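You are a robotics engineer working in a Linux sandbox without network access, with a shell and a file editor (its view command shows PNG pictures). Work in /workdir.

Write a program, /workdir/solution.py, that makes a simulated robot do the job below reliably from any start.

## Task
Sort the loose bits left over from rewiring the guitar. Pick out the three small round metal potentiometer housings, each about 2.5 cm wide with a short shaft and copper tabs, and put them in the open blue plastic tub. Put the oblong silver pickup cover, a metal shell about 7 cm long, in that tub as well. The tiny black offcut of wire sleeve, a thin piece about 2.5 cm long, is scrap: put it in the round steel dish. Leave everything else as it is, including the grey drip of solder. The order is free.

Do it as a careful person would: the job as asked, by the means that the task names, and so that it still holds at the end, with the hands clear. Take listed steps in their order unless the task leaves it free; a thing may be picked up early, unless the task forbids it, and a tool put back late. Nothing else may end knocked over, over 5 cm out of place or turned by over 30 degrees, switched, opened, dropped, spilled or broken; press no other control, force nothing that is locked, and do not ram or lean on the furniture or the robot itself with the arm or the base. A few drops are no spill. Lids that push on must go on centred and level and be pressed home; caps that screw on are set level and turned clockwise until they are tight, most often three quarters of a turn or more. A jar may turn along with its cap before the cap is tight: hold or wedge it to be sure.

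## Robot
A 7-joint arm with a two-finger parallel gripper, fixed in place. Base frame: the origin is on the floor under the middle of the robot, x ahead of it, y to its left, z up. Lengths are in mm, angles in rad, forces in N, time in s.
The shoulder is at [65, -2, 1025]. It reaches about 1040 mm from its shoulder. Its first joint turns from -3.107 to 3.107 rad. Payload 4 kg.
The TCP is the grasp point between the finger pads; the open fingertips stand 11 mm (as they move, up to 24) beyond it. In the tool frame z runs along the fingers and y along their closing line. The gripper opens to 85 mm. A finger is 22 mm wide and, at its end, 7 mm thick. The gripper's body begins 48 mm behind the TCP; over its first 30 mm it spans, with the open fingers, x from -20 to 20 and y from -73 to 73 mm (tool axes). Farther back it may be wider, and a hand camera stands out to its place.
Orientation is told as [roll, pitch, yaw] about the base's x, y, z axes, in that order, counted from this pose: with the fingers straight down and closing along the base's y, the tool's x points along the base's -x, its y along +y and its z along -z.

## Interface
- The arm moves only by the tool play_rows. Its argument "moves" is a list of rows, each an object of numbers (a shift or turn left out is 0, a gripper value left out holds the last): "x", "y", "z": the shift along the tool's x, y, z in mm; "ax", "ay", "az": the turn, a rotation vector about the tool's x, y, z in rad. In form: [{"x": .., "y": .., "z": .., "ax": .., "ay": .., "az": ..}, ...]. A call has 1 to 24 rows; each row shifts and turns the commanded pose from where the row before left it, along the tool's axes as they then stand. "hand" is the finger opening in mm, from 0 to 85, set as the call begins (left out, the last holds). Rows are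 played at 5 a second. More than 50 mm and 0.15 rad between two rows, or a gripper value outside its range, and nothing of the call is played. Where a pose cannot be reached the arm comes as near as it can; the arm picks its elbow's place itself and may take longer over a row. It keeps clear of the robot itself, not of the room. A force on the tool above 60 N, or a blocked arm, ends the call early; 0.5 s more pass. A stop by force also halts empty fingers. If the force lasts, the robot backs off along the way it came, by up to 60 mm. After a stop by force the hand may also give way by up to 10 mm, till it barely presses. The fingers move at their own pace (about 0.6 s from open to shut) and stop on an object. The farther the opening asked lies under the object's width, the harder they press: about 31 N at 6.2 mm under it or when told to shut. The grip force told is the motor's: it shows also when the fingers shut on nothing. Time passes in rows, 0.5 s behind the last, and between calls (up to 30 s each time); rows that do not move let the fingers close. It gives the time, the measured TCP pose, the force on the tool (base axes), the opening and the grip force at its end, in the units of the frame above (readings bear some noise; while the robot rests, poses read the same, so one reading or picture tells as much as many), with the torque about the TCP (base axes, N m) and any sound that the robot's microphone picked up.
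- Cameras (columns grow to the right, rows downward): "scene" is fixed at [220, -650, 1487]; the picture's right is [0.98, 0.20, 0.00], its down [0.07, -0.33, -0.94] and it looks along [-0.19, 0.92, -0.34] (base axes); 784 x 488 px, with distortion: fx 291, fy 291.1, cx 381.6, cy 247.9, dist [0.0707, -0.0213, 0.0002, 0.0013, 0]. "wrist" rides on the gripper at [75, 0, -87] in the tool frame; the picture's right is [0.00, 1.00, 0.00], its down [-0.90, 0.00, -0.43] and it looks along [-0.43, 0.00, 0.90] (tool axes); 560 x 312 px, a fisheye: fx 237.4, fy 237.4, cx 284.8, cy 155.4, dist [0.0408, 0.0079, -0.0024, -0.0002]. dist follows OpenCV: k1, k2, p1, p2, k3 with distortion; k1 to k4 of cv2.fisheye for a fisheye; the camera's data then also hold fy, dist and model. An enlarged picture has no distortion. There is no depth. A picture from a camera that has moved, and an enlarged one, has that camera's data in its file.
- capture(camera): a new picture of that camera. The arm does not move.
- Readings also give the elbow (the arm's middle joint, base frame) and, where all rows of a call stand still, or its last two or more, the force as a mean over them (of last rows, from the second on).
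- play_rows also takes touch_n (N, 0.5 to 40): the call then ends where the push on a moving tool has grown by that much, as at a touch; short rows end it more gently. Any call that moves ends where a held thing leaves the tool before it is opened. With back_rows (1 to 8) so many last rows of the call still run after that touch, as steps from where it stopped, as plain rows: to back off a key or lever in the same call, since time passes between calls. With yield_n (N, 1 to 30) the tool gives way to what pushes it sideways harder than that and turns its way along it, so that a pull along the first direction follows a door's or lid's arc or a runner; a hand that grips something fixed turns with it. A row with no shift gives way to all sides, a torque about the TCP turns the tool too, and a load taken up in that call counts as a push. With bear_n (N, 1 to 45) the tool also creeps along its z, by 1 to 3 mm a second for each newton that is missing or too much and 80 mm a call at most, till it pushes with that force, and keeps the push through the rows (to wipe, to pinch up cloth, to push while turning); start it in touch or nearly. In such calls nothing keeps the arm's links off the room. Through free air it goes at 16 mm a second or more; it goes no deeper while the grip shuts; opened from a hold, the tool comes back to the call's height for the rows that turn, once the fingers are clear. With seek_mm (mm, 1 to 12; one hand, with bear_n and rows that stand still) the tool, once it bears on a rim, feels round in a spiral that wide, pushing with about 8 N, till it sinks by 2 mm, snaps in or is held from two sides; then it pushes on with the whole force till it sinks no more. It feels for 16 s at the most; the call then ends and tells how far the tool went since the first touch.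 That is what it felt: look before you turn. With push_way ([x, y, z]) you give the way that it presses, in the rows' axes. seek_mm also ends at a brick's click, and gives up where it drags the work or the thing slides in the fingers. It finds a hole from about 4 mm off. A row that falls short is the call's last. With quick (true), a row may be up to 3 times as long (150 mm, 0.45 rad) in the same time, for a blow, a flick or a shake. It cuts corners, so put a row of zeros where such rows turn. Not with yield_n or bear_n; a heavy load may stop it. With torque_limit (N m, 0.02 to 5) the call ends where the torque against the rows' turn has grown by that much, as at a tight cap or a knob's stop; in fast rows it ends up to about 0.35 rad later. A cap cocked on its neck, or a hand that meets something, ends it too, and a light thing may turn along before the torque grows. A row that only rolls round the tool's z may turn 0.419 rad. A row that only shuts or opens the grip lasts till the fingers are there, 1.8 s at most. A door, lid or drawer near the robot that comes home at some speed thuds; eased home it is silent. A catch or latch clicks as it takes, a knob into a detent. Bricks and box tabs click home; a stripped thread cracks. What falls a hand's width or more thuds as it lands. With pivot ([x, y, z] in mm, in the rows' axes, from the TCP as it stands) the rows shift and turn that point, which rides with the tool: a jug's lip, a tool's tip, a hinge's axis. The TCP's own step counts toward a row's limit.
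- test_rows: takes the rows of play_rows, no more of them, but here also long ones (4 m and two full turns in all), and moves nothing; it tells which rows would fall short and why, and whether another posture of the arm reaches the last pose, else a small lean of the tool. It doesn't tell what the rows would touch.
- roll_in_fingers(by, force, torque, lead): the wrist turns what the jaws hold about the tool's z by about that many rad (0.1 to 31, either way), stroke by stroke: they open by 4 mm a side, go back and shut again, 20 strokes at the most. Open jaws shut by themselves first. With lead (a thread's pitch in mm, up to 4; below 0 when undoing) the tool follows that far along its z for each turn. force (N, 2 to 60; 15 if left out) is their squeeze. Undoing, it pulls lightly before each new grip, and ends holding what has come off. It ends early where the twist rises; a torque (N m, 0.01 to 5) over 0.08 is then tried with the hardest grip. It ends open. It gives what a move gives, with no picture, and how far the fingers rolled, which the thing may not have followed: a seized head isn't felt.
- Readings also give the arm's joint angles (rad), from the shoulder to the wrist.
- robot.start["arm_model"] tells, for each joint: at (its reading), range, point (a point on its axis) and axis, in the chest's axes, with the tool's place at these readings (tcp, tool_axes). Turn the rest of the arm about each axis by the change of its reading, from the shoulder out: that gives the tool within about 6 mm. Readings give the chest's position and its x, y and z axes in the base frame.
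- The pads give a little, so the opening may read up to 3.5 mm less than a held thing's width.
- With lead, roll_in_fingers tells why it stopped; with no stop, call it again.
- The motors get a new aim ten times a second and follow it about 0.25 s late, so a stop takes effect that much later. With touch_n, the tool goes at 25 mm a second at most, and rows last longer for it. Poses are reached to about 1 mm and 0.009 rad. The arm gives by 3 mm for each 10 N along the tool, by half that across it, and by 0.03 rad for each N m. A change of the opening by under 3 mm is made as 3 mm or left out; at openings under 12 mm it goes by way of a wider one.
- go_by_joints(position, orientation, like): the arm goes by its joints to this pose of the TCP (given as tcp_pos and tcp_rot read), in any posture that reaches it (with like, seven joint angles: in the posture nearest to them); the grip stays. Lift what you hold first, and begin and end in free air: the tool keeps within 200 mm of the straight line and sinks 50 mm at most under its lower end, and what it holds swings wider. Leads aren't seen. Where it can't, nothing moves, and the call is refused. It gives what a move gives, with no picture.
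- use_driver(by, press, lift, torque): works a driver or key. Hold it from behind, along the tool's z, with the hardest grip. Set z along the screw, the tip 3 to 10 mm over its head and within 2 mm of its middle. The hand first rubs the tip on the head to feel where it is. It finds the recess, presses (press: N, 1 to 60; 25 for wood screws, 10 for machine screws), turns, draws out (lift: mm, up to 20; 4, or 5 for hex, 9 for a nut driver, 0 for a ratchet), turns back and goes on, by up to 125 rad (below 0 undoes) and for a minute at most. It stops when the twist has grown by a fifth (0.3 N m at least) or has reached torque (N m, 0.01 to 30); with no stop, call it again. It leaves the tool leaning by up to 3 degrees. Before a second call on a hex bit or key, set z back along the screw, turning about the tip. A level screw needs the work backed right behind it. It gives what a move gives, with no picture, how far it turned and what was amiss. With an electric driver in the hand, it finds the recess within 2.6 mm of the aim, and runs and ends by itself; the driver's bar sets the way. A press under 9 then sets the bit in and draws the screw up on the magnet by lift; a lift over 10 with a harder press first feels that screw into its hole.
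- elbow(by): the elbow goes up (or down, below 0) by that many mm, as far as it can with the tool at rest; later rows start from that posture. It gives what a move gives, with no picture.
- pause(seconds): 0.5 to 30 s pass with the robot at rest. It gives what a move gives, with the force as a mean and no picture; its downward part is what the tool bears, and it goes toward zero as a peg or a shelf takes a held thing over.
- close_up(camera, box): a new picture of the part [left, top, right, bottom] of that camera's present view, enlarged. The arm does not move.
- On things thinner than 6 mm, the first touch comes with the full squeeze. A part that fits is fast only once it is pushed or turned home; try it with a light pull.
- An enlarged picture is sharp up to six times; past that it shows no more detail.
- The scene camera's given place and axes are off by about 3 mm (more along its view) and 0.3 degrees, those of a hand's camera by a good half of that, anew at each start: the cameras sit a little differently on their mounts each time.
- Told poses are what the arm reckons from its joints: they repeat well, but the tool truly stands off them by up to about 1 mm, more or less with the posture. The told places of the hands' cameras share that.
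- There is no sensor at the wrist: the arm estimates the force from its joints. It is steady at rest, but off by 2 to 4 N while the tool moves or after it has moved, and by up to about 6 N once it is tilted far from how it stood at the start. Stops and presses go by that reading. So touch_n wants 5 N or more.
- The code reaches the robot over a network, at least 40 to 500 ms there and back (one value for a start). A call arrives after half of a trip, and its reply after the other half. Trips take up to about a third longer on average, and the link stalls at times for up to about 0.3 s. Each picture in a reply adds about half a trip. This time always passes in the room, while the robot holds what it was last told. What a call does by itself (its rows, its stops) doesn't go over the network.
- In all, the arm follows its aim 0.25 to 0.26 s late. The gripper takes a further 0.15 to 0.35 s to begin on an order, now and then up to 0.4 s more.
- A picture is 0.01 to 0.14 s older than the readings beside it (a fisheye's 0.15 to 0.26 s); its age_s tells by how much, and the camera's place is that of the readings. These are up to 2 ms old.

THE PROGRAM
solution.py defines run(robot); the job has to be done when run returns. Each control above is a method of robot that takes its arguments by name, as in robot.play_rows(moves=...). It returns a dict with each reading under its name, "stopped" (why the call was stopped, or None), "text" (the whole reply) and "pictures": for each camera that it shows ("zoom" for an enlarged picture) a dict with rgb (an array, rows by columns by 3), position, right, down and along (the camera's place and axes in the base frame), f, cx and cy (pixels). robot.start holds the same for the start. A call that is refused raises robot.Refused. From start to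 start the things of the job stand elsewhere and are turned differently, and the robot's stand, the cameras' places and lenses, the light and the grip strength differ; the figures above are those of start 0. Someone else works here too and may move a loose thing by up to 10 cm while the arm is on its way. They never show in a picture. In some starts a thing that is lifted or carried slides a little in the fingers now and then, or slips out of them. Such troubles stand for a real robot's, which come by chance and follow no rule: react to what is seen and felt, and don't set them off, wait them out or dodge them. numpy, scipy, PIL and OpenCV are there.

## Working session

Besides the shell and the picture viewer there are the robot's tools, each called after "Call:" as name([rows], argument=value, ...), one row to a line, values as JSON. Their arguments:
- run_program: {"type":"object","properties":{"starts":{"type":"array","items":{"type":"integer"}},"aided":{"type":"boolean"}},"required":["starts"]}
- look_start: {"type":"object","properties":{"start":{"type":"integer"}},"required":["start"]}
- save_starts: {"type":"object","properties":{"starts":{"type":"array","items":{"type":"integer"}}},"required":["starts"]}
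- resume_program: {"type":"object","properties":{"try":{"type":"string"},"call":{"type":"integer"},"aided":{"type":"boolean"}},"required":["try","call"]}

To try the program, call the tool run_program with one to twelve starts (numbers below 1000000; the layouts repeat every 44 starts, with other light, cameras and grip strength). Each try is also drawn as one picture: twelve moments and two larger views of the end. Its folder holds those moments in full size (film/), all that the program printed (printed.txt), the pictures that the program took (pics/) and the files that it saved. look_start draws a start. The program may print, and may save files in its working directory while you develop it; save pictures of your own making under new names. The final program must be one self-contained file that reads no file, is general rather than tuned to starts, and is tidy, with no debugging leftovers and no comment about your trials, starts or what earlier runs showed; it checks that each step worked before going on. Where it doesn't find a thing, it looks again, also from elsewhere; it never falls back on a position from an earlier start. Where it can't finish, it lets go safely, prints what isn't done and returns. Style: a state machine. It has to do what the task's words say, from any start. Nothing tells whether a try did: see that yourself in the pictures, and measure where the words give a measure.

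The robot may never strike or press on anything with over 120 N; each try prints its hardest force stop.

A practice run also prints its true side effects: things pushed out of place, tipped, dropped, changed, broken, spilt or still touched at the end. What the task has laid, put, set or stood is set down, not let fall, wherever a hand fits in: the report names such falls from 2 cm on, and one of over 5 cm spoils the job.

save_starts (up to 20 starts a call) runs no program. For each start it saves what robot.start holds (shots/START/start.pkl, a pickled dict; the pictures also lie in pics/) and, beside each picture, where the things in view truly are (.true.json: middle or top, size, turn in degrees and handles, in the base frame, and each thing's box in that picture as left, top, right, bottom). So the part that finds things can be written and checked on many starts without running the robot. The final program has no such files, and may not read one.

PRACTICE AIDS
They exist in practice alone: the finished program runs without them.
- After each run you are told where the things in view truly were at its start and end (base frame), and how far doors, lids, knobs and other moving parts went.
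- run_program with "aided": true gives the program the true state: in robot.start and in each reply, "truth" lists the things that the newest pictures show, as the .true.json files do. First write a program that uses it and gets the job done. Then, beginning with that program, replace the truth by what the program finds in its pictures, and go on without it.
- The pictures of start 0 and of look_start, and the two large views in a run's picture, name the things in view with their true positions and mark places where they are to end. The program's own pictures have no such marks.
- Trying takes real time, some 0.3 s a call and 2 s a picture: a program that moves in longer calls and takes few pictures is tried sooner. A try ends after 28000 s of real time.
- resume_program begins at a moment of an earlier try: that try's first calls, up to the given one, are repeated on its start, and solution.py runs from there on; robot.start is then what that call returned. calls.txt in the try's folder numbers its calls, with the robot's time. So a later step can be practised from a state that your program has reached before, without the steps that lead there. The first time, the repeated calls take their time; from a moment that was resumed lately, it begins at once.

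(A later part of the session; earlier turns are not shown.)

Call:
run_program(starts=[17874,608659,926931,824491,154870,115261,807844,249581,129586,706576,794334,265887])

```text
start 17874: the program ran to its end; ended at 442 s after 281 calls; force stops 0; side effects: none; picture: runs/035_start17874/film.png
truly, at the start (base frame, mm): spare pot middle [666.0, 310.0, 770.0], turned -132.0 degrees; parts tub middle [330.0, 570.0, 782.0], turned -90.0 degrees; spare pot middle [681.0, 256.0, 770.0], turned 108.0 degrees; spare pot middle [590.0, 250.0, 770.0], turned -10.0 degrees; pickup cover middle [757.0, 242.0, 767.0], turned -57.0 degrees; steel parts dish middle [350.0, 300.0, 781.0], turned 180.0 degrees; extension socket middle [368.0, 115.0, 783.0], turned -10.0 degrees; soldering iron plug middle [360.0, 70.0, 783.0], turned -10.0 degrees; dry tip sponge middle [464.0, 61.0, 811.0], turned 169.0 degrees; extension lead middle [195.0, 305.0, 1494.0]; angled jack plug middle [443.0, 426.0, 766.0], turned 85.0 degrees; soldering iron middle [447.0, -28.0, 835.0], turned -11.0 degrees; marker pen cap middle [284.0, -31.0, 767.0], turned -172.0 degrees; soldering stand middle [449.0, -14.0, 804.0], turned 169.0 degrees
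truly, at the end (base frame, mm): spare pot middle [333.0, 571.0, 774.0], turned -33.0 degrees; parts tub middle [330.0, 569.0, 782.0], turned -90.0 degrees; spare pot middle [310.0, 600.0, 774.0], turned -97.0 degrees; spare pot middle [356.0, 602.0, 774.0], turned -85.0 degrees; pickup cover middle [330.0, 541.0, 771.0], turned 1.0 degrees; sleeve offcut middle [354.0, 304.0, 776.0], turned -120.0 degrees; steel parts dish middle [350.0, 300.0, 781.0], turned 180.0 degrees; dry tip sponge middle [464.0, 61.0, 811.0], turned 169.0 degrees; soldering iron middle [447.0, -28.0, 835.0], turned -11.0 degrees; extension socket middle [368.0, 115.0, 783.0], turned -10.0 degrees; soldering iron plug middle [360.0, 70.0, 783.0], turned -10.0 degrees; soldering stand middle [449.0, -14.0, 804.0], turned 169.0 degrees; soldering iron cord middle [497.0, -2.0, 767.0]; marker pen cap middle [284.0, -31.0, 767.0], turned -172.0 degrees; marker pen middle [290.0, -77.0, 766.0], turned -172.0 degrees; drill chuck middle [768.0, 367.0, 958.0], turned to 0.0 degrees (shut 0.0, open 360.0)
truly, parts that move: drill chuck turns from 0 (shut) to 360 (open) degrees: 0 at the start, 0 to 0 on the way, 0 at the end; drill clutch ring turns from 0 (shut) to 180 (open) degrees: 0 at the start, 0 to 0 on the way, 0 at the end; drill trigger slides from 0 (shut) to 7 (open) mm: -0 at the start, -0 to -0 on the way, -0 at the end; drill battery release latch turns from 0 (shut) to 12 (open) degrees: -0 at the start, -0 to -0 on the way, -0 at the end; sixth string tuning peg turns from 0 (shut) to 360 (open) degrees: 0 at the start, 0 to 0 on the way, 0 at the end; drill direction switch slides from -4 (shut) to 4 (open) mm: -4 at the start, -4 to -4 on the way, -4 at the end; fifth string tuning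 peg turns from 0 (shut) to 360 (open) degrees: 0 at the start, 0 to 0 on the way, 0 at the end; fourth string tuning peg turns from 0 (shut) to 360 (open) degrees: 0 at the start, 0 to 0 on the way, 0 at the end
The sleeve offcut slipped out of the fingers; looking for it.
The sleeve offcut slipped out of the fingers; looking for it.
Done: the pots and the cover are in the tub, the offcut is in the dish.

start 608659: the program ran to its end; ended at 372 s after 242 calls; force stops 0; side effects: none; picture: runs/035_start608659/film.png
truly, at the start (base frame, mm): spare pot middle [697.0, 321.0, 770.0], turned 86.0 degrees; parts tub middle [330.0, 570.0, 782.0], turned -90.0 degrees; spare pot middle [458.0, 299.0, 770.0], turned -105.0 degrees; spare pot middle [647.0, 255.0, 770.0], turned 52.0 degrees; pickup cover middle [738.0, 225.0, 767.0], turned 105.0 degrees; steel parts dish middle [350.0, 300.0, 781.0], turned 180.0 degrees; dry tip sponge middle [464.0, 61.0, 811.0], turned 169.0 degrees; soldering iron switch middle [442.0, -53.0, 846.0], slid to 0.0 (shut 0.0, open 8.0); drill chuck middle [768.0, 367.0, 958.0], turned to 0.0 degrees (shut 0.0, open 360.0); extension socket middle [368.0, 115.0, 783.0], turned -10.0 degrees; soldering iron middle [447.0, -28.0, 835.0], turned -11.0 degrees; soldering iron plug middle [360.0, 70.0, 783.0], turned -10.0 degrees; soldering stand middle [449.0, -14.0, 804.0], turned 169.0 degrees; drill clutch ring middle [768.0, 399.0, 958.0], turned to 0.0 degrees (shut 0.0, open 180.0); soldering iron cord middle [497.0, -2.0, 767.0]; drill trigger middle [767.0, 433.0, 911.0], slid to -0.0 (shut 0.0, open 7.0)
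truly, at the end (base frame, mm): spare pot middle [316.0, 604.0, 774.0], turned -105.0 degrees; parts tub middle [330.0, 570.0, 782.0], turned -90.0 degrees; spare pot middle [329.0, 569.0, 774.0], turned -180.0 degrees; spare pot middle [349.0, 604.0, 774.0], turned 96.0 degrees; pickup cover middle [331.0, 539.0, 771.0], turned -180.0 degrees; sleeve offcut middle [348.0, 300.0, 776.0], turned 151.0 degrees; steel parts dish middle [350.0, 300.0, 781.0], turned 180.0 degrees; dry tip sponge middle [464.0, 61.0, 811.0], turned 169.0 degrees; soldering iron middle [447.0, -28.0, 835.0], turned -11.0 degrees; extension socket middle [368.0, 115.0, 783.0], turned -10.0 degrees; soldering iron plug middle [360.0, 70.0, 783.0], turned -10.0 degrees; soldering stand middle [449.0, -14.0, 804.0], turned 169.0 degrees; soldering iron cord middle [497.0, -2.0, 767.0]; marker pen cap middle [284.0, -31.0, 767.0], turned -172.0 degrees; marker pen middle [290.0, -77.0, 766.0], turned -172.0 degrees; drill chuck middle [768.0, 367.0, 958.0], turned to 0.0 degrees (shut 0.0, open 360.0)
truly, parts that move: soldering iron switch slides from 0 (shut) to 8 (open) mm: 0 at the start, 0 to 0 on the way, 0 at the end; drill chuck turns from 0 (shut) to 360 (open) degrees: 0 at the start, 0 to 0 on the way, 0 at the end; drill clutch ring turns from 0 (shut) to 180 (open) degrees: 0 at the start, 0 to 0 on the way, 0 at the end; drill trigger slides from 0 (shut) to 7 (open) mm: -0 at the start, -0 to -0 on the way, -0 at the end; drill battery release latch turns from 0 (shut) to 12 (open) degrees: -0 at the start, -0 to -0 on the way, -0 at the end; sixth string tuning peg turns from 0 (shut) to 360 (open) degrees: 0 at the start, 0 to 0 on the way, 0 at the end; drill direction switch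 slides from -4 (shut) to 4 (open) mm: -4 at the start, -4 to -4 on the way, -4 at the end; fifth string tuning peg turns from 0 (shut) to 360 (open) degrees: 0 at the start, 0 to 0 on the way, 0 at the end
Done: the pots and the cover are in the tub, the offcut is in the dish.

start 926931: the program ran to its end; ended at 375 s after 234 calls; force stops 0; side effects: none; picture: runs/035_start926931/film.png
truly, at the start (base frame, mm): spare pot middle [505.0, 345.0, 770.0], turned 49.0 degrees; parts tub middle [330.0, 620.0, 782.0], turned -90.0 degrees; spare pot middle [578.0, 335.0, 770.0], turned 86.0 degrees; spare pot middle [713.0, 329.0, 770.0], turned 35.0 degrees; pickup cover middle [637.0, 348.0, 767.0], turned -85.0 degrees; sleeve offcut middle [650.0, 227.0, 762.0], turned -168.0 degrees; steel parts dish middle [350.0, 350.0, 781.0], turned 180.0 degrees; angled jack plug middle [443.0, 476.0, 766.0], turned 85.0 degrees; extension socket middle [366.0, 165.0, 783.0], turned -8.0 degrees; soldering iron plug middle [360.0, 120.0, 783.0], turned -8.0 degrees; fourth string tuning peg middle [287.0, 771.0, 810.0], turned to 0.0 degrees (shut 0.0, open 360.0); small pick bag middle [503.0, 578.0, 769.0], turned 175.0 degrees; fifth string tuning peg middle [327.0, 771.0, 808.0], turned to 0.0 degrees (shut 0.0, open 360.0)
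truly, at the end (base frame, mm): spare pot middle [348.0, 654.0, 774.0], turned 76.0 degrees; parts tub middle [330.0, 619.0, 782.0], turned -90.0 degrees; spare pot middle [328.0, 625.0, 774.0], turned -9.0 degrees; spare pot middle [307.0, 655.0, 774.0], turned 108.0 degrees; pickup cover middle [327.0, 589.0, 771.0], turned 0.0 degrees; sleeve offcut middle [361.0, 352.0, 776.0], turned -165.0 degrees; steel parts dish middle [350.0, 350.0, 781.0], turned 180.0 degrees; soldering iron middle [447.0, 22.0, 835.0], turned -11.0 degrees; dry tip sponge middle [464.0, 111.0, 811.0], turned 169.0 degrees; soldering stand middle [449.0, 36.0, 804.0], turned 169.0 degrees; soldering iron plug middle [360.0, 120.0, 783.0], turned -8.0 degrees; extension socket middle [366.0, 165.0, 783.0], turned -8.0 degrees; soldering iron cord middle [497.0, 48.0, 767.0]; marker pen cap middle [284.0, 19.0, 767.0], turned -172.0 degrees; marker pen middle [290.0, -27.0, 766.0], turned -172.0 degrees; wiring jig middle [640.0, -160.0, 777.0], turned 180.0 degrees
truly, parts that move: fourth string tuning peg turns from 0 (shut) to 360 (open) degrees: 0 at the start, 0 to 0 on the way, 0 at the end; fifth string tuning peg turns from 0 (shut) to 360 (open) degrees: 0 at the start, 0 to 0 on the way, 0 at the end; drill chuck turns from 0 (shut) to 360 (open) degrees: 0 at the start, 0 to 0 on the way, 0 at the end; soldering iron switch slides from 0 (shut) to 8 (open) mm: 0 at the start, 0 to 0 on the way, 0 at the end; drill clutch ring turns from 0 (shut) to 180 (open) degrees: 0 at the start, 0 to 0 on the way, 0 at the end; drill trigger slides from 0 (shut) to 7 (open) mm: -0 at the start, -0 to -0 on the way, -0 at the end; drill battery release latch turns from 0 (shut) to 12 (open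) degrees: -0 at the start, -0 to -0 on the way, -0 at the end; drill direction switch slides from -4 (shut) to 4 (open) mm: -4 at the start, -4 to -4 on the way, -4 at the end
The potentiometer housing slipped out of the fingers; looking for it.
Done: the pots and the cover are in the tub, the offcut is in the dish.

start 824491: the program ran to its end; ended at 513 s after 280 calls; force stops 0; side effects: none; picture: runs/035_start824491/film.png
truly, at the start (base frame, mm): spare pot middle [592.0, 267.0, 770.0], turned -43.0 degrees; parts tub middle [330.0, 520.0, 782.0], turned -90.0 degrees; spare pot middle [672.0, 200.0, 770.0], turned 7.0 degrees; spare pot middle [566.0, 223.0, 770.0], turned 15.0 degrees; pickup cover middle [489.0, 236.0, 767.0], turned -93.0 degrees; sleeve offcut middle [868.0, 131.0, 762.0], turned 1.0 degrees; steel parts dish middle [350.0, 250.0, 781.0], turned 180.0 degrees; soldering iron switch middle [442.0, -103.0, 846.0], slid to 0.0 (shut 0.0, open 8.0); soldering iron middle [446.0, -78.0, 835.0], turned -11.0 degrees; dry tip sponge middle [464.0, 11.0, 811.0], turned 169.0 degrees; soldering stand middle [449.0, -64.0, 804.0], turned 169.0 degrees; soldering iron cord middle [497.0, -52.0, 767.0]; soldering iron plug middle [360.0, 20.0, 783.0], turned -10.0 degrees; extension socket middle [368.0, 65.0, 783.0], turned -10.0 degrees; marker pen cap middle [284.0, -81.0, 767.0], turned -172.0 degrees; marker pen middle [290.0, -127.0, 766.0], turned -172.0 degrees
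truly, at the end (base frame, mm): spare pot middle [332.0, 518.0, 774.0], turned 1.0 degrees; parts tub middle [330.0, 520.0, 782.0], turned -90.0 degrees; spare pot middle [316.0, 490.0, 774.0], turned -67.0 degrees; spare pot middle [354.0, 488.0, 774.0], turned -101.0 degrees; pickup cover middle [331.0, 552.0, 771.0], turned -180.0 degrees; sleeve offcut middle [353.0, 257.0, 776.0], turned 60.0 degrees; steel parts dish middle [350.0, 250.0, 781.0], turned 180.0 degrees; dry tip sponge middle [464.0, 11.0, 811.0], turned 169.0 degrees; extension socket middle [368.0, 65.0, 783.0], turned -10.0 degrees; soldering iron plug middle [360.0, 20.0, 783.0], turned -10.0 degrees; soldering iron middle [446.0, -78.0, 835.0], turned -11.0 degrees; soldering stand middle [449.0, -64.0, 804.0], turned 169.0 degrees; soldering iron cord middle [497.0, -52.0, 767.0]; marker pen cap middle [284.0, -81.0, 767.0], turned -172.0 degrees; angled jack plug middle [443.0, 376.0, 766.0], turned 85.0 degrees; drill chuck middle [768.0, 317.0, 958.0], turned to 0.0 degrees (shut 0.0, open 360.0)
truly, parts that move: soldering iron switch slides from 0 (shut) to 8 (open) mm: 0 at the start, 0 to 0 on the way, 0 at the end; drill clutch ring turns from 0 (shut) to 180 (open) degrees: 0 at the start, 0 to 0 on the way, 0 at the end; drill chuck turns from 0 (shut) to 360 (open) degrees: 0 at the start, 0 to 0 on the way, 0 at the end; drill trigger slides from 0 (shut) to 7 (open) mm: -0 at the start, -0 to -0 on the way, -0 at the end; drill battery release latch turns from 0 (shut) to 12 (open) degrees: -0 at the start, -0 to -0 on the way, -0 at the end; tuner power key slides from 0 (shut) to 2 (open) mm: -0 at the start, -0 to -0 on the way, -0 at the end; sixth string tuning peg turns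 from 0 (shut) to 360 (open) degrees: 0 at the start, 0 to 0 on the way, 0 at the end; fifth string tuning peg turns from 0 (shut) to 360 (open) degrees: 0 at the start, 0 to 0 on the way, 0 at the end
The fingers did not get the potentiometer housing; looking again.
The sleeve offcut slipped out of the fingers; looking for it.
Done: the pots and the cover are in the tub, the offcut is in the dish.

start 154870: the program ran to its end; ended at 363 s after 237 calls; force stops 0; side effects: none; picture: runs/035_start154870/film.png
truly, at the start (base frame, mm): spare pot middle [666.0, 262.0, 770.0], turned -105.0 degrees; parts tub middle [380.0, 520.0, 782.0], turned -90.0 degrees; spare pot middle [579.0, 273.0, 770.0], turned 164.0 degrees; spare pot middle [736.0, 122.0, 770.0], turned -63.0 degrees; pickup cover middle [764.0, 185.0, 767.0], turned -163.0 degrees; steel parts dish middle [400.0, 250.0, 781.0], turned 180.0 degrees; soldering iron middle [496.0, -78.0, 835.0], turned -11.0 degrees; dry tip sponge middle [514.0, 11.0, 811.0], turned 169.0 degrees; soldering iron plug middle [410.0, 20.0, 783.0], turned -10.0 degrees; soldering stand middle [499.0, -64.0, 804.0], turned 169.0 degrees; extension socket middle [418.0, 65.0, 783.0], turned -10.0 degrees; soldering iron cord middle [547.0, -52.0, 767.0]; marker pen cap middle [334.0, -81.0, 767.0], turned -172.0 degrees; marker pen middle [340.0, -127.0, 766.0], turned -172.0 degrees
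truly, at the end (base frame, mm): spare pot middle [358.0, 551.0, 774.0], turned 90.0 degrees; parts tub middle [380.0, 519.0, 782.0], turned -90.0 degrees; spare pot middle [380.0, 519.0, 774.0], turned 180.0 degrees; spare pot middle [401.0, 554.0, 774.0], turned -86.0 degrees; pickup cover middle [380.0, 490.0, 771.0], turned -180.0 degrees; sleeve offcut middle [397.0, 261.0, 776.0], turned 105.0 degrees; steel parts dish middle [400.0, 250.0, 781.0], turned 180.0 degrees; dry tip sponge middle [514.0, 11.0, 811.0], turned 169.0 degrees; extension socket middle [418.0, 65.0, 783.0], turned -10.0 degrees; soldering iron plug middle [410.0, 20.0, 783.0], turned -10.0 degrees; soldering iron middle [496.0, -78.0, 835.0], turned -11.0 degrees; soldering stand middle [499.0, -64.0, 804.0], turned 169.0 degrees; soldering iron cord middle [547.0, -52.0, 767.0]; marker pen cap middle [334.0, -81.0, 767.0], turned -172.0 degrees; marker pen middle [340.0, -127.0, 766.0], turned -172.0 degrees; angled jack plug middle [493.0, 376.0, 766.0], turned 85.0 degrees
truly, parts that move: drill chuck turns from 0 (shut) to 360 (open) degrees: 0 at the start, 0 to 0 on the way, 0 at the end; soldering iron switch slides from 0 (shut) to 8 (open) mm: 0 at the start, 0 to 0 on the way, 0 at the end; drill clutch ring turns from 0 (shut) to 180 (open) degrees: 0 at the start, 0 to 0 on the way, 0 at the end; drill trigger slides from 0 (shut) to 7 (open) mm: -0 at the start, -0 to -0 on the way, -0 at the end; drill battery release latch turns from 0 (shut) to 12 (open) degrees: -0 at the start, -0 to -0 on the way, -0 at the end; sixth string tuning peg turns from 0 (shut) to 360 (open) degrees: 0 at the start, 0 to 0 on the way, 0 at the end; fifth string tuning peg turns from 0 (shut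) to 360 (open) degrees: 0 at the start, 0 to 0 on the way, 0 at the end; fourth string tuning peg turns from 0 (shut) to 360 (open) degrees: 0 at the start, 0 to 0 on the way, 0 at the end
Done: the pots and the cover are in the tub, the offcut is in the dish.

start 115261: the program ran to its end; ended at 496 s after 289 calls; force stops 0; side effects: none; picture: runs/035_start115261/film.png
truly, at the start (base frame, mm): spare pot middle [716.0, 290.0, 770.0], turned 10.0 degrees; parts tub middle [330.0, 570.0, 782.0], turned -90.0 degrees; spare pot middle [726.0, 218.0, 770.0], turned -22.0 degrees; spare pot middle [475.0, 313.0, 770.0], turned -178.0 degrees; pickup cover middle [646.0, 275.0, 767.0], turned 146.0 degrees; sleeve offcut middle [502.0, 274.0, 762.0], turned -176.0 degrees; steel parts dish middle [350.0, 300.0, 781.0], turned 180.0 degrees; angled jack plug middle [443.0, 426.0, 766.0], turned 85.0 degrees; extension socket middle [368.0, 115.0, 783.0], turned -10.0 degrees; soldering iron plug middle [360.0, 71.0, 783.0], turned -10.0 degrees; dry tip sponge middle [464.0, 62.0, 811.0], turned 169.0 degrees; small pick bag middle [503.0, 528.0, 769.0], turned 175.0 degrees; guitar lead middle [547.0, 533.0, 764.0]
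truly, at the end (base frame, mm): spare pot middle [306.0, 604.0, 774.0], turned 71.0 degrees; parts tub middle [330.0, 570.0, 782.0], turned -90.0 degrees; spare pot middle [347.0, 603.0, 774.0], turned 108.0 degrees; spare pot middle [330.0, 572.0, 774.0], turned 162.0 degrees; pickup cover middle [332.0, 540.0, 771.0], turned -180.0 degrees; sleeve offcut middle [344.0, 300.0, 776.0], turned 180.0 degrees; steel parts dish middle [350.0, 300.0, 781.0], turned 180.0 degrees; dry tip sponge middle [464.0, 62.0, 811.0], turned 169.0 degrees; soldering iron middle [447.0, -28.0, 835.0], turned -11.0 degrees; extension socket middle [368.0, 115.0, 783.0], turned -10.0 degrees; soldering iron plug middle [360.0, 71.0, 783.0], turned -10.0 degrees; soldering stand middle [449.0, -14.0, 804.0], turned 169.0 degrees; soldering iron cord middle [497.0, -2.0, 767.0]; marker pen cap middle [284.0, -31.0, 767.0], turned -172.0 degrees; marker pen middle [290.0, -77.0, 766.0], turned -172.0 degrees; drill chuck middle [768.0, 367.0, 958.0], turned to 0.0 degrees (shut 0.0, open 360.0)
truly, parts that move: drill chuck turns from 0 (shut) to 360 (open) degrees: 0 at the start, 0 to 0 on the way, 0 at the end; drill clutch ring turns from 0 (shut) to 180 (open) degrees: 0 at the start, 0 to 0 on the way, 0 at the end; drill trigger slides from 0 (shut) to 7 (open) mm: -0 at the start, -0 to -0 on the way, -0 at the end; drill battery release latch turns from 0 (shut) to 12 (open) degrees: -0 at the start, -0 to -0 on the way, -0 at the end; drill direction switch slides from -4 (shut) to 4 (open) mm: -4 at the start, -4 to -4 on the way, -4 at the end; sixth string tuning peg turns from 0 (shut) to 360 (open) degrees: 0 at the start, 0 to 0 on the way, 0 at the end; tuner power key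 slides from 0 (shut) to 2 (open) mm: -0 at the start, -0 to -0 on the way, -0 at the end; fifth string tuning peg turns from 0 (shut) to 360 (open) degrees: 0 at the start, 0 to 0 on the way, 0 at the end
The potentiometer housing slipped out of the fingers; looking for it.
The potentiometer housing slipped out of the fingers; looking for it.
The potentiometer housing slipped out of the fingers; looking for it.
Done: the pots and the cover are in the tub, the offcut is in the dish.

start 807844: the program ran to its end; ended at 481 s after 322 calls; force stops 0; side effects: none; picture: runs/035_start807844/film.png
truly, at the start (base frame, mm): spare pot middle [723.0, 232.0, 770.0], turned 102.0 degrees; parts tub middle [330.0, 570.0, 782.0], turned -90.0 degrees; spare pot middle [515.0, 314.0, 770.0], turned 158.0 degrees; spare pot middle [665.0, 133.0, 770.0], turned 176.0 degrees; pickup cover middle [671.0, 213.0, 767.0], turned 87.0 degrees; steel parts dish middle [350.0, 300.0, 781.0], turned 180.0 degrees; angled jack plug middle [443.0, 426.0, 766.0], turned 85.0 degrees; fourth string tuning peg middle [287.0, 721.0, 810.0], turned to 0.0 degrees (shut 0.0, open 360.0); extension socket middle [368.0, 115.0, 783.0], turned -10.0 degrees; fifth string tuning peg middle [327.0, 721.0, 808.0], turned to 0.0 degrees (shut 0.0, open 360.0); small pick bag middle [503.0, 528.0, 769.0], turned 175.0 degrees; soldering iron plug middle [360.0, 70.0, 783.0], turned -10.0 degrees; sixth string tuning peg middle [367.0, 721.0, 807.0], turned to 0.0 degrees (shut 0.0, open 360.0)
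truly, at the end (base frame, mm): spare pot middle [312.0, 602.0, 774.0], turned -110.0 degrees; parts tub middle [330.0, 570.0, 782.0], turned -90.0 degrees; spare pot middle [329.0, 572.0, 774.0], turned 51.0 degrees; spare pot middle [352.0, 601.0, 774.0], turned -88.0 degrees; pickup cover middle [330.0, 541.0, 771.0], turned 0.0 degrees; sleeve offcut middle [332.0, 327.0, 776.0], turned -152.0 degrees; steel parts dish middle [350.0, 300.0, 781.0], turned 180.0 degrees; dry tip sponge middle [464.0, 61.0, 811.0], turned 169.0 degrees; soldering iron switch middle [442.0, -53.0, 846.0], slid to 0.0 (shut 0.0, open 8.0); soldering iron middle [447.0, -28.0, 835.0], turned -11.0 degrees; extension socket middle [368.0, 115.0, 783.0], turned -10.0 degrees; soldering iron plug middle [360.0, 70.0, 783.0], turned -10.0 degrees; soldering stand middle [449.0, -14.0, 804.0], turned 169.0 degrees; soldering iron cord middle [497.0, -2.0, 767.0]; marker pen cap middle [284.0, -31.0, 767.0], turned -172.0 degrees; marker pen middle [290.0, -77.0, 766.0], turned -172.0 degrees
truly, parts that move: fourth string tuning peg turns from 0 (shut) to 360 (open) degrees: 0 at the start, 0 to 0 on the way, 0 at the end; fifth string tuning peg turns from 0 (shut) to 360 (open) degrees: 0 at the start, 0 to 0 on the way, 0 at the end; sixth string tuning peg turns from 0 (shut) to 360 (open) degrees: 0 at the start, 0 to 0 on the way, 0 at the end; drill chuck turns from 0 (shut) to 360 (open) degrees: 0 at the start, 0 to 0 on the way, 0 at the end; drill clutch ring turns from 0 (shut) to 180 (open) degrees: 0 at the start, 0 to 0 on the way, 0 at the end; drill trigger slides from 0 (shut) to 7 (open) mm: -0 at the start, -0 to -0 on the way, -0 at the end; drill battery release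 latch turns from 0 (shut) to 12 (open) degrees: -0 at the start, -0 to -0 on the way, -0 at the end; drill direction switch slides from -4 (shut) to 4 (open) mm: -4 at the start, -4 to -4 on the way, -4 at the end
The pickup cover slipped out of the fingers; looking for it.
The potentiometer housing slipped out of the fingers; looking for it.
The fingers did not get the potentiometer housing; looking again.
The sleeve offcut slipped out of the fingers; looking for it.
The sleeve offcut slipped out of the fingers; looking for it.
Done: the pots and the cover are in the tub, the offcut is in the dish.

start 249581: the program ran to its end; ended at 348 s after 225 calls; force stops 0; side effects: none; picture: runs/035_start249581/film.png
truly, at the start (base frame, mm): spare pot middle [534.0, 313.0, 770.0], turned -38.0 degrees; parts tub middle [380.0, 620.0, 782.0], turned -90.0 degrees; spare pot middle [718.0, 287.0, 770.0], turned -14.0 degrees; spare pot middle [829.0, 307.0, 770.0], turned -70.0 degrees; pickup cover middle [837.0, 245.0, 767.0], turned -166.0 degrees; steel parts dish middle [400.0, 350.0, 781.0], turned 180.0 degrees; angled jack plug middle [493.0, 476.0, 766.0], turned 85.0 degrees; extension socket middle [418.0, 165.0, 783.0], turned -10.0 degrees; soldering iron plug middle [410.0, 120.0, 783.0], turned -10.0 degrees; dry tip sponge middle [514.0, 111.0, 811.0], turned 169.0 degrees; small pick bag middle [553.0, 578.0, 769.0], turned 175.0 degrees; soldering iron switch middle [492.0, -3.0, 846.0], slid to 0.0 (shut 0.0, open 8.0); soldering stand middle [499.0, 36.0, 804.0], turned 169.0 degrees; guitar lead middle [597.0, 583.0, 764.0]; soldering iron middle [497.0, 22.0, 835.0], turned -11.0 degrees; marker pen cap middle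 [334.0, 19.0, 767.0], turned -172.0 degrees
truly, at the end (base frame, mm): spare pot middle [378.0, 625.0, 774.0], turned -1.0 degrees; parts tub middle [380.0, 620.0, 782.0], turned -90.0 degrees; spare pot middle [361.0, 653.0, 774.0], turned -77.0 degrees; spare pot middle [392.0, 653.0, 774.0], turned -91.0 degrees; pickup cover middle [380.0, 588.0, 771.0], turned -180.0 degrees; sleeve offcut middle [407.0, 345.0, 776.0], turned -15.0 degrees; steel parts dish middle [400.0, 350.0, 781.0], turned 180.0 degrees; soldering iron middle [497.0, 22.0, 835.0], turned -11.0 degrees; dry tip sponge middle [514.0, 111.0, 811.0], turned 169.0 degrees; soldering iron plug middle [410.0, 120.0, 783.0], turned -10.0 degrees; extension socket middle [418.0, 165.0, 783.0], turned -10.0 degrees; soldering stand middle [499.0, 36.0, 804.0], turned 169.0 degrees; soldering iron cord middle [547.0, 48.0, 767.0]; marker pen cap middle [334.0, 19.0, 767.0], turned -172.0 degrees; marker pen middle [340.0, -27.0, 766.0], turned -172.0 degrees
truly, parts that move: soldering iron switch slides from 0 (shut) to 8 (open) mm: 0 at the start, 0 to 0 on the way, 0 at the end; drill chuck turns from 0 (shut) to 360 (open) degrees: 0 at the start, 0 to 0 on the way, 0 at the end; drill clutch ring turns from 0 (shut) to 180 (open) degrees: 0 at the start, 0 to 0 on the way, 0 at the end; drill trigger slides from 0 (shut) to 7 (open) mm: -0 at the start, -0 to -0 on the way, -0 at the end; drill battery release latch turns from 0 (shut) to 12 (open) degrees: -0 at the start, -0 to -0 on the way, -0 at the end; drill direction switch slides from -4 (shut) to 4 (open) mm: -4 at the start, -4 to -4 on the way, -4 at the end; sixth string tuning peg turns from 0 (shut) to 360 (open) degrees: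 0 at the start, 0 to 0 on the way, 0 at the end; fifth string tuning peg turns from 0 (shut) to 360 (open) degrees: 0 at the start, 0 to 0 on the way, 0 at the end
Done: the pots and the cover are in the tub, the offcut is in the dish.

start 129586: the program ran to its end; ended at 524 s after 258 calls; force stops 0; side effects: none; picture: runs/035_start129586/film.png
truly, at the start (base frame, mm): spare pot middle [665.0, 261.0, 770.0], turned -52.0 degrees; parts tub middle [330.0, 520.0, 782.0], turned -90.0 degrees; spare pot middle [454.0, 222.0, 770.0], turned -111.0 degrees; spare pot middle [538.0, 249.0, 770.0], turned 14.0 degrees; pickup cover middle [601.0, 212.0, 767.0], turned 69.0 degrees; steel parts dish middle [350.0, 250.0, 781.0], turned 180.0 degrees; angled jack plug middle [443.0, 376.0, 766.0], turned 85.0 degrees; small pick bag middle [503.0, 478.0, 769.0], turned 175.0 degrees; extension socket middle [368.0, 65.0, 783.0], turned -10.0 degrees; soldering iron plug middle [360.0, 20.0, 783.0], turned -10.0 degrees; guitar lead middle [547.0, 483.0, 764.0]; dry tip sponge middle [464.0, 11.0, 811.0], turned 169.0 degrees; fifth string tuning peg middle [327.0, 671.0, 808.0], turned to 0.0 degrees (shut 0.0, open 360.0); sixth string tuning peg middle [367.0, 671.0, 807.0], turned to 0.0 degrees (shut 0.0, open 360.0); fourth string tuning peg middle [287.0, 671.0, 810.0], turned to 0.0 degrees (shut 0.0, open 360.0); drill chuck middle [768.0, 317.0, 958.0], turned to 0.0 degrees (shut 0.0, open 360.0)
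truly, at the end (base frame, mm): spare pot middle [310.0, 486.0, 774.0], turned -75.0 degrees; parts tub middle [330.0, 520.0, 782.0], turned -90.0 degrees; spare pot middle [328.0, 512.0, 774.0], turned 2.0 degrees; spare pot middle [347.0, 487.0, 774.0], turned 93.0 degrees; pickup cover middle [332.0, 548.0, 771.0], turned 0.0 degrees; sleeve offcut middle [362.0, 246.0, 776.0], turned 165.0 degrees; steel parts dish middle [350.0, 250.0, 781.0], turned 180.0 degrees; dry tip sponge middle [464.0, 11.0, 811.0], turned 169.0 degrees; extension socket middle [368.0, 65.0, 783.0], turned -10.0 degrees; soldering iron plug middle [360.0, 20.0, 783.0], turned -10.0 degrees; soldering iron middle [446.0, -78.0, 835.0], turned -11.0 degrees; soldering stand middle [449.0, -64.0, 804.0], turned 169.0 degrees; soldering iron cord middle [497.0, -52.0, 767.0]; marker pen cap middle [284.0, -81.0, 767.0], turned -172.0 degrees; angled jack plug middle [443.0, 376.0, 766.0], turned 85.0 degrees; drill chuck middle [768.0, 317.0, 958.0], turned to 0.0 degrees (shut 0.0, open 360.0)
truly, parts that move: fifth string tuning peg turns from 0 (shut) to 360 (open) degrees: 0 at the start, 0 to 0 on the way, 0 at the end; sixth string tuning peg turns from 0 (shut) to 360 (open) degrees: 0 at the start, 0 to 0 on the way, 0 at the end; fourth string tuning peg turns from 0 (shut) to 360 (open) degrees: 0 at the start, 0 to 0 on the way, 0 at the end; drill chuck turns from 0 (shut) to 360 (open) degrees: 0 at the start, 0 to 0 on the way, 0 at the end; soldering iron switch slides from 0 (shut) to 8 (open) mm: 0 at the start, 0 to 0 on the way, 0 at the end; drill clutch ring turns from 0 (shut) to 180 (open) degrees: 0 at the start, 0 to 0 on the way, 0 at the end; drill trigger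 slides from 0 (shut) to 7 (open) mm: -0 at the start, -0 to -0 on the way, -0 at the end; drill battery release latch turns from 0 (shut) to 12 (open) degrees: -0 at the start, -0 to -0 on the way, -0 at the end
Done: the pots and the cover are in the tub, the offcut is in the dish.

start 706576: the program ran to its end; ended at 416 s after 247 calls; force stops 0; side effects: none; picture: runs/035_start706576/film.png
truly, at the start (base frame, mm): spare pot middle [706.0, 142.0, 770.0], turned -97.0 degrees; parts tub middle [380.0, 520.0, 782.0], turned -90.0 degrees; spare pot middle [630.0, 196.0, 770.0], turned -19.0 degrees; spare pot middle [668.0, 252.0, 770.0], turned -53.0 degrees; pickup cover middle [808.0, 233.0, 767.0], turned -102.0 degrees; steel parts dish middle [400.0, 250.0, 781.0], turned 180.0 degrees; soldering iron middle [496.0, -78.0, 835.0], turned -11.0 degrees; dry tip sponge middle [514.0, 11.0, 811.0], turned 169.0 degrees; soldering stand middle [499.0, -64.0, 804.0], turned 169.0 degrees; soldering iron plug middle [410.0, 20.0, 783.0], turned -10.0 degrees; extension socket middle [418.0, 65.0, 783.0], turned -10.0 degrees; soldering iron cord middle [547.0, -52.0, 767.0]; marker pen cap middle [334.0, -81.0, 767.0], turned -172.0 degrees; marker pen middle [340.0, -127.0, 766.0], turned -172.0 degrees
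truly, at the end (base frame, mm): spare pot middle [382.0, 514.0, 774.0], turned 1.0 degrees; parts tub middle [380.0, 520.0, 782.0], turned -90.0 degrees; spare pot middle [404.0, 484.0, 774.0], turned -89.0 degrees; spare pot middle [367.0, 484.0, 774.0], turned -74.0 degrees; pickup cover middle [377.0, 552.0, 771.0], turned -3.0 degrees; sleeve offcut middle [407.0, 246.0, 776.0], turned -15.0 degrees; steel parts dish middle [400.0, 250.0, 781.0], turned 180.0 degrees; dry tip sponge middle [514.0, 11.0, 811.0], turned 169.0 degrees; extension socket middle [418.0, 65.0, 783.0], turned -10.0 degrees; soldering iron plug middle [410.0, 20.0, 783.0], turned -10.0 degrees; soldering iron middle [496.0, -78.0, 835.0], turned -11.0 degrees; soldering stand middle [499.0, -64.0, 804.0], turned 169.0 degrees; soldering iron cord middle [547.0, -52.0, 767.0]; marker pen cap middle [334.0, -81.0, 767.0], turned -172.0 degrees; marker pen middle [340.0, -127.0, 766.0], turned -172.0 degrees; angled jack plug middle [493.0, 376.0, 766.0], turned 85.0 degrees
truly, parts that move: drill chuck turns from 0 (shut) to 360 (open) degrees: 0 at the start, 0 to 0 on the way, 0 at the end; soldering iron switch slides from 0 (shut) to 8 (open) mm: 0 at the start, 0 to 0 on the way, 0 at the end; drill clutch ring turns from 0 (shut) to 180 (open) degrees: 0 at the start, 0 to 0 on the way, 0 at the end; drill trigger slides from 0 (shut) to 7 (open) mm: -0 at the start, -0 to -0 on the way, -0 at the end; drill battery release latch turns from 0 (shut) to 12 (open) degrees: -0 at the start, -0 to -0 on the way, -0 at the end; tuner power key slides from 0 (shut) to 2 (open) mm: -0 at the start, -0 to -0 on the way, -0 at the end; drill direction switch slides from -4 (shut) to 4 (open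) mm: -4 at the start, -4 to -4 on the way, -4 at the end; sixth string tuning peg turns from 0 (shut) to 360 (open) degrees: 0 at the start, 0 to 0 on the way, 0 at the end
Done: the pots and the cover are in the tub, the offcut is in the dish.

start 794334: the program ran to its end; ended at 356 s after 228 calls; force stops 0; side effects: none; picture: runs/035_start794334/film.png
truly, at the start (base frame, mm): spare pot middle [662.0, 240.0, 770.0], turned 87.0 degrees; parts tub middle [330.0, 620.0, 782.0], turned -90.0 degrees; spare pot middle [468.0, 299.0, 770.0], turned 68.0 degrees; spare pot middle [687.0, 130.0, 770.0], turned -116.0 degrees; pickup cover middle [729.0, 241.0, 767.0], turned 7.0 degrees; steel parts dish middle [350.0, 350.0, 781.0], turned 180.0 degrees; extension socket middle [368.0, 165.0, 783.0], turned -10.0 degrees; soldering iron plug middle [360.0, 120.0, 783.0], turned -10.0 degrees; dry tip sponge middle [464.0, 111.0, 811.0], turned 169.0 degrees; angled jack plug middle [443.0, 476.0, 766.0], turned 85.0 degrees; soldering iron middle [447.0, 22.0, 835.0], turned -11.0 degrees; soldering stand middle [449.0, 36.0, 804.0], turned 169.0 degrees; marker pen cap middle [284.0, 19.0, 767.0], turned -172.0 degrees; soldering iron cord middle [497.0, 48.0, 767.0]; small pick bag middle [503.0, 578.0, 769.0], turned 175.0 degrees
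truly, at the end (base frame, mm): spare pot middle [350.0, 645.0, 774.0], turned 91.0 degrees; parts tub middle [330.0, 620.0, 782.0], turned -90.0 degrees; spare pot middle [334.0, 671.0, 774.0], turned 2.0 degrees; spare pot middle [310.0, 645.0, 774.0], turned -90.0 degrees; pickup cover middle [329.0, 586.0, 771.0], turned 0.0 degrees; sleeve offcut middle [357.0, 353.0, 776.0], turned 60.0 degrees; steel parts dish middle [350.0, 350.0, 781.0], turned 180.0 degrees; soldering iron middle [447.0, 22.0, 835.0], turned -11.0 degrees; dry tip sponge middle [464.0, 111.0, 811.0], turned 169.0 degrees; soldering stand middle [449.0, 36.0, 804.0], turned 169.0 degrees; soldering iron plug middle [360.0, 120.0, 783.0], turned -10.0 degrees; extension socket middle [368.0, 165.0, 783.0], turned -10.0 degrees; soldering iron cord middle [497.0, 48.0, 767.0]; marker pen cap middle [284.0, 19.0, 767.0], turned -172.0 degrees; marker pen middle [290.0, -27.0, 766.0], turned -172.0 degrees; wiring jig middle [640.0, -160.0, 777.0], turned 180.0 degrees
truly, parts that move: drill chuck turns from 0 (shut) to 360 (open) degrees: 0 at the start, 0 to 0 on the way, 0 at the end; soldering iron switch slides from 0 (shut) to 8 (open) mm: 0 at the start, 0 to 0 on the way, 0 at the end; drill clutch ring turns from 0 (shut) to 180 (open) degrees: 0 at the start, 0 to 0 on the way, 0 at the end; drill trigger slides from 0 (shut) to 7 (open) mm: -0 at the start, -0 to -0 on the way, -0 at the end; drill battery release latch turns from 0 (shut) to 12 (open) degrees: -0 at the start, -0 to -0 on the way, -0 at the end; drill direction switch slides from -4 (shut) to 4 (open) mm: -4 at the start, -4 to -4 on the way, -4 at the end; sixth string tuning peg turns from 0 (shut) to 360 (open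) degrees: 0 at the start, 0 to 0 on the way, 0 at the end; fifth string tuning peg turns from 0 (shut) to 360 (open) degrees: 0 at the start, 0 to 0 on the way, 0 at the end
Done: the pots and the cover are in the tub, the offcut is in the dish.

start 265887: the program ran to its end; ended at 489 s after 296 calls; force stops 0; side effects: none; picture: runs/035_start265887/film.png
truly, at the start (base frame, mm): spare pot middle [634.0, 323.0, 770.0], turned -162.0 degrees; parts tub middle [330.0, 570.0, 782.0], turned -90.0 degrees; spare pot middle [687.0, 294.0, 770.0], turned -61.0 degrees; spare pot middle [648.0, 234.0, 770.0], turned 179.0 degrees; pickup cover middle [750.0, 275.0, 767.0], turned -68.0 degrees; steel parts dish middle [350.0, 300.0, 781.0], turned 180.0 degrees; dry tip sponge middle [464.0, 62.0, 811.0], turned 169.0 degrees; extension socket middle [368.0, 115.0, 783.0], turned -10.0 degrees; soldering iron plug middle [360.0, 71.0, 783.0], turned -10.0 degrees; soldering iron middle [447.0, -28.0, 835.0], turned -11.0 degrees; soldering stand middle [449.0, -14.0, 804.0], turned 169.0 degrees; soldering iron cord middle [497.0, -2.0, 767.0]; angled jack plug middle [443.0, 426.0, 766.0], turned 85.0 degrees; drill chuck middle [768.0, 367.0, 958.0], turned to 0.0 degrees (shut 0.0, open 360.0); marker pen cap middle [284.0, -31.0, 767.0], turned -172.0 degrees; drill clutch ring middle [768.0, 399.0, 958.0], turned to 0.0 degrees (shut 0.0, open 180.0)
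truly, at the end (base frame, mm): spare pot middle [331.0, 571.0, 774.0], turned -137.0 degrees; parts tub middle [330.0, 569.0, 782.0], turned -90.0 degrees; spare pot middle [348.0, 605.0, 774.0], turned -86.0 degrees; spare pot middle [309.0, 601.0, 774.0], turned -107.0 degrees; pickup cover middle [340.0, 542.0, 771.0], turned 0.0 degrees; sleeve offcut middle [329.0, 320.0, 776.0], turned -45.0 degrees; steel parts dish middle [350.0, 300.0, 781.0], turned 180.0 degrees; dry tip sponge middle [464.0, 62.0, 811.0], turned 169.0 degrees; soldering iron middle [447.0, -28.0, 835.0], turned -11.0 degrees; extension socket middle [368.0, 115.0, 783.0], turned -10.0 degrees; soldering iron plug middle [360.0, 71.0, 783.0], turned -10.0 degrees; soldering stand middle [449.0, -14.0, 804.0], turned 169.0 degrees; soldering iron cord middle [497.0, -2.0, 767.0]; marker pen cap middle [284.0, -31.0, 767.0], turned -172.0 degrees; marker pen middle [290.0, -77.0, 766.0], turned -172.0 degrees; drill chuck middle [768.0, 367.0, 958.0], turned to 0.0 degrees (shut 0.0, open 360.0)
truly, parts that move: drill chuck turns from 0 (shut) to 360 (open) degrees: 0 at the start, 0 to 0 on the way, 0 at the end; drill clutch ring turns from 0 (shut) to 180 (open) degrees: 0 at the start, 0 to 0 on the way, 0 at the end; drill trigger slides from 0 (shut) to 7 (open) mm: -0 at the start, -0 to -0 on the way, -0 at the end; drill battery release latch turns from 0 (shut) to 12 (open) degrees: -0 at the start, -0 to -0 on the way, -0 at the end; sixth string tuning peg turns from 0 (shut) to 360 (open) degrees: 0 at the start, 0 to 0 on the way, 0 at the end; drill direction switch slides from -4 (shut) to 4 (open) mm: -4 at the start, -4 to -4 on the way, -4 at the end; fifth string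 tuning peg turns from 0 (shut) to 360 (open) degrees: 0 at the start, 0 to 0 on the way, 0 at the end; fourth string tuning peg turns from 0 (shut) to 360 (open) degrees: 0 at the start, 0 to 0 on the way, 0 at the end
The pickup cover slipped out of the fingers; looking for it.
The potentiometer housing slipped out of the fingers; looking for it.
The sleeve offcut slipped out of the fingers; looking for it.
Done: the pots and the cover are in the tub, the offcut is in the dish.
```

View /workdir/runs/035_start807844/film.png

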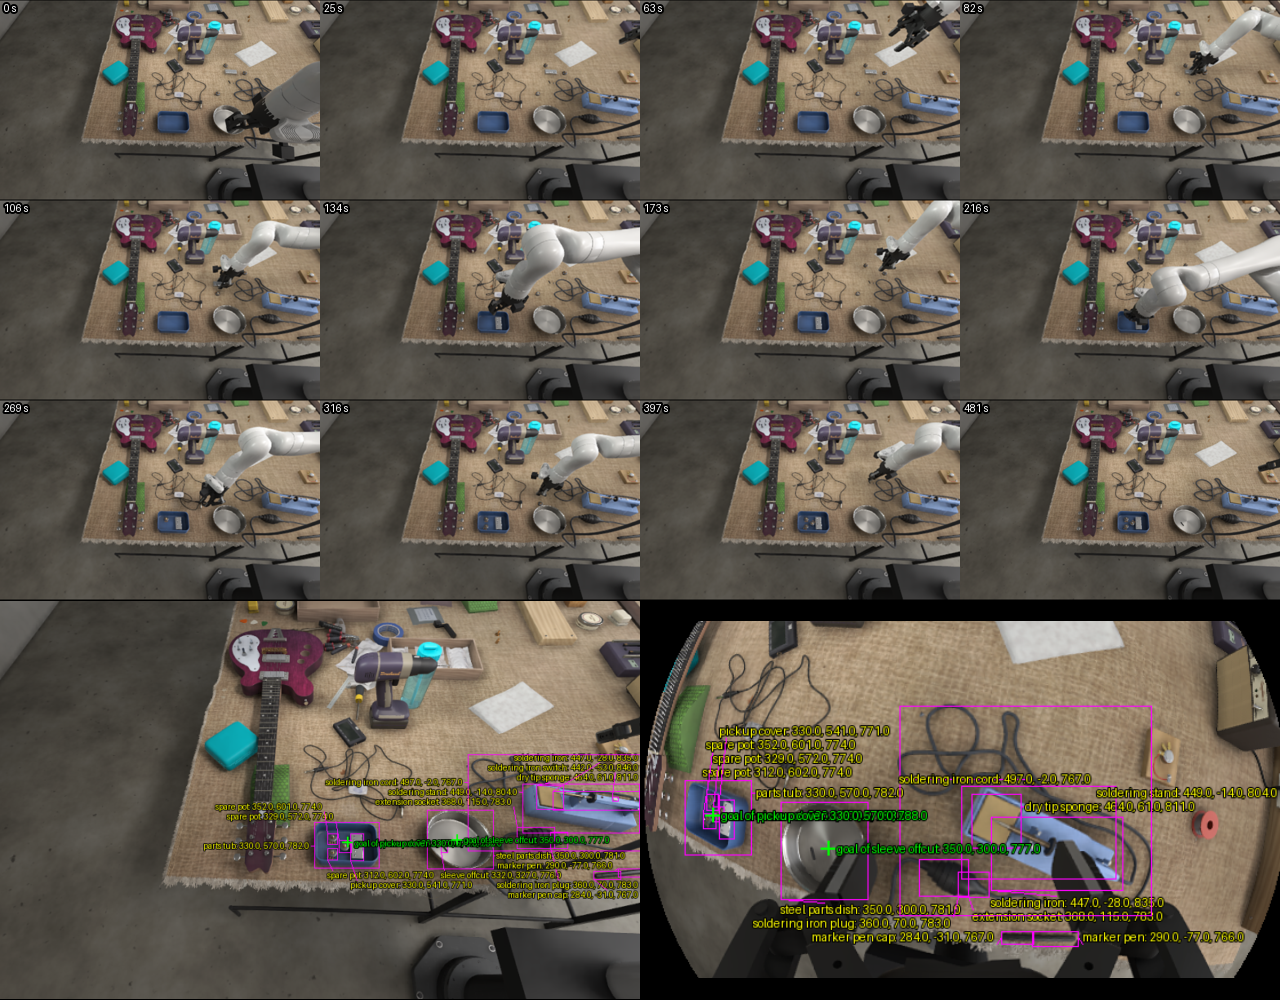

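View /workdir/runs/035_start265887/film.png

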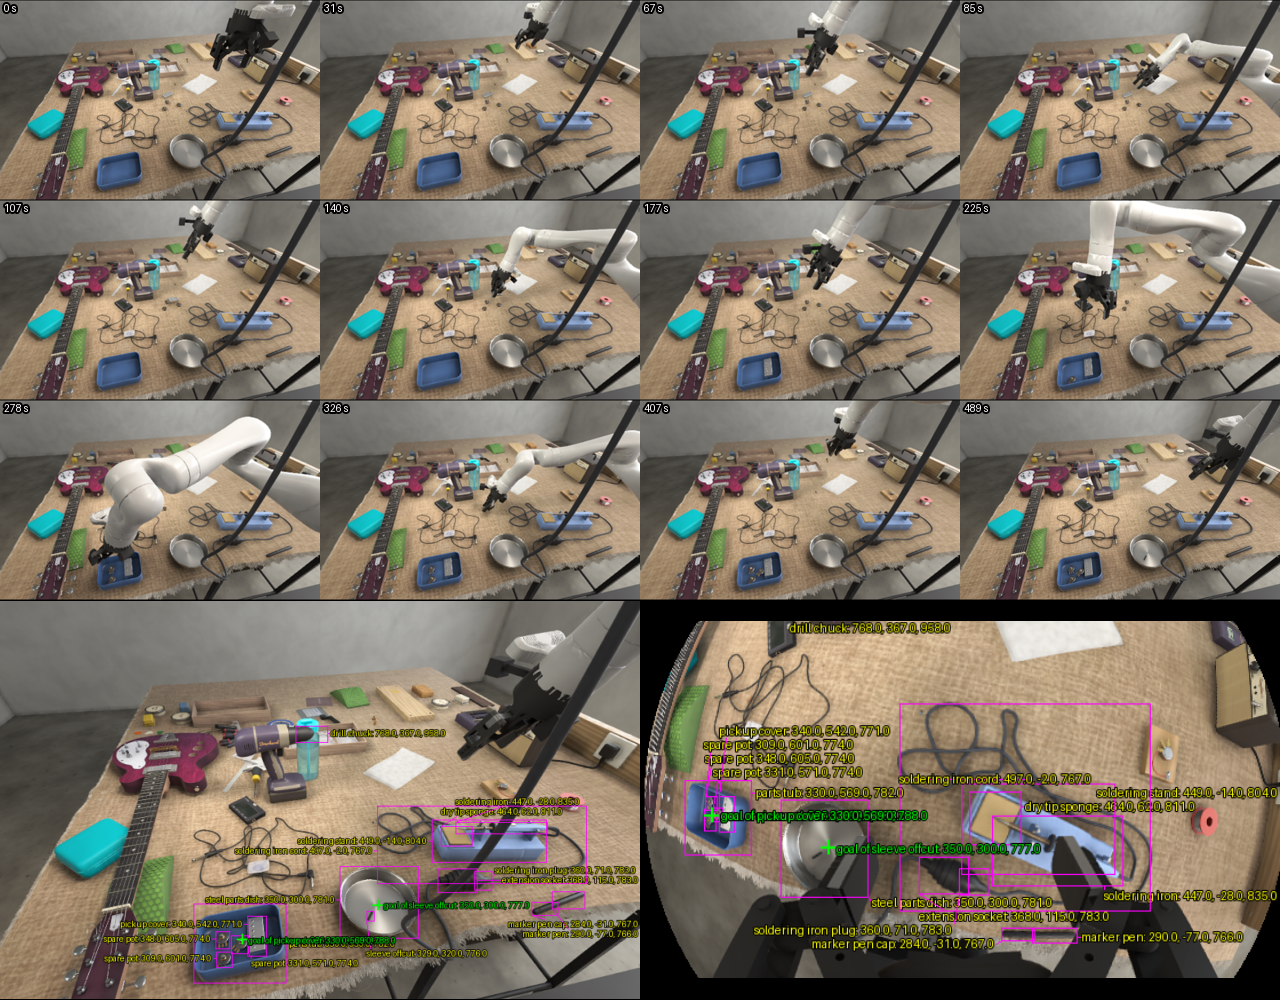

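```bash
cd /workdir && ls runs/035_start807844 && for d in runs/035_start*; do echo "== $d"; cat $d/printed.txt; done; ls runs/035_start807844/film | head -20
```

```text
calls.txt
film
film.png
pics
printed.txt
solution.py
== runs/035_start115261
The potentiometer housing slipped out of the fingers; looking for it.
The potentiometer housing slipped out of the fingers; looking for it.
The potentiometer housing slipped out of the fingers; looking for it.
Done: the pots and the cover are in the tub, the offcut is in the dish.
== runs/035_start129586
Done: the pots and the cover are in the tub, the offcut is in the dish.
== runs/035_start154870
Done: the pots and the cover are in the tub, the offcut is in the dish.
== runs/035_start17874
The sleeve offcut slipped out of the fingers; looking for it.
The sleeve offcut slipped out of the fingers; looking for it.
Done: the pots and the cover are in the tub, the offcut is in the dish.
== runs/035_start249581
Done: the pots and the cover are in the tub, the offcut is in the dish.
== runs/035_start265887
The pickup cover slipped out of the fingers; looking for it.
The potentiometer housing slipped out of the fingers; looking for it.
The sleeve offcut slipped out of the fingers; looking for it.
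Done: the pots and the cover are in the tub, the offcut is in the dish.
== runs/035_start608659
Done: the pots and the cover are in the tub, the offcut is in the dish.
== runs/035_start706576
Done: the pots and the cover are in the tub, the offcut is in the dish.
== runs/035_start794334
Done: the pots and the cover are in the tub, the offcut is in the dish.
== runs/035_start807844
The pickup cover slipped out of the fingers; looking for it.
The potentiometer housing slipped out of the fingers; looking for it.
The fingers did not get the potentiometer housing; looking again.
The sleeve offcut slipped out of the fingers; looking for it.
The sleeve offcut slipped out of the fingers; looking for it.
Done: the pots and the cover are in the tub, the offcut is in the dish.
== runs/035_start824491
The fingers did not get the potentiometer housing; looking again.
The sleeve offcut slipped out of the fingers; looking for it.
Done: the pots and the cover are in the tub, the offcut is in the dish.
== runs/035_start926931
The potentiometer housing slipped out of the fingers; looking for it.
Done: the pots and the cover are in the tub, the offcut is in the dish.
00_0s.png
01_25s.png
02_63s.png
03_82s.png
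04_106s.png
05_134s.png
06_173s.png
07_216s.png
08_269s.png
09_316s.png
10_397s.png
11_481s.png
```

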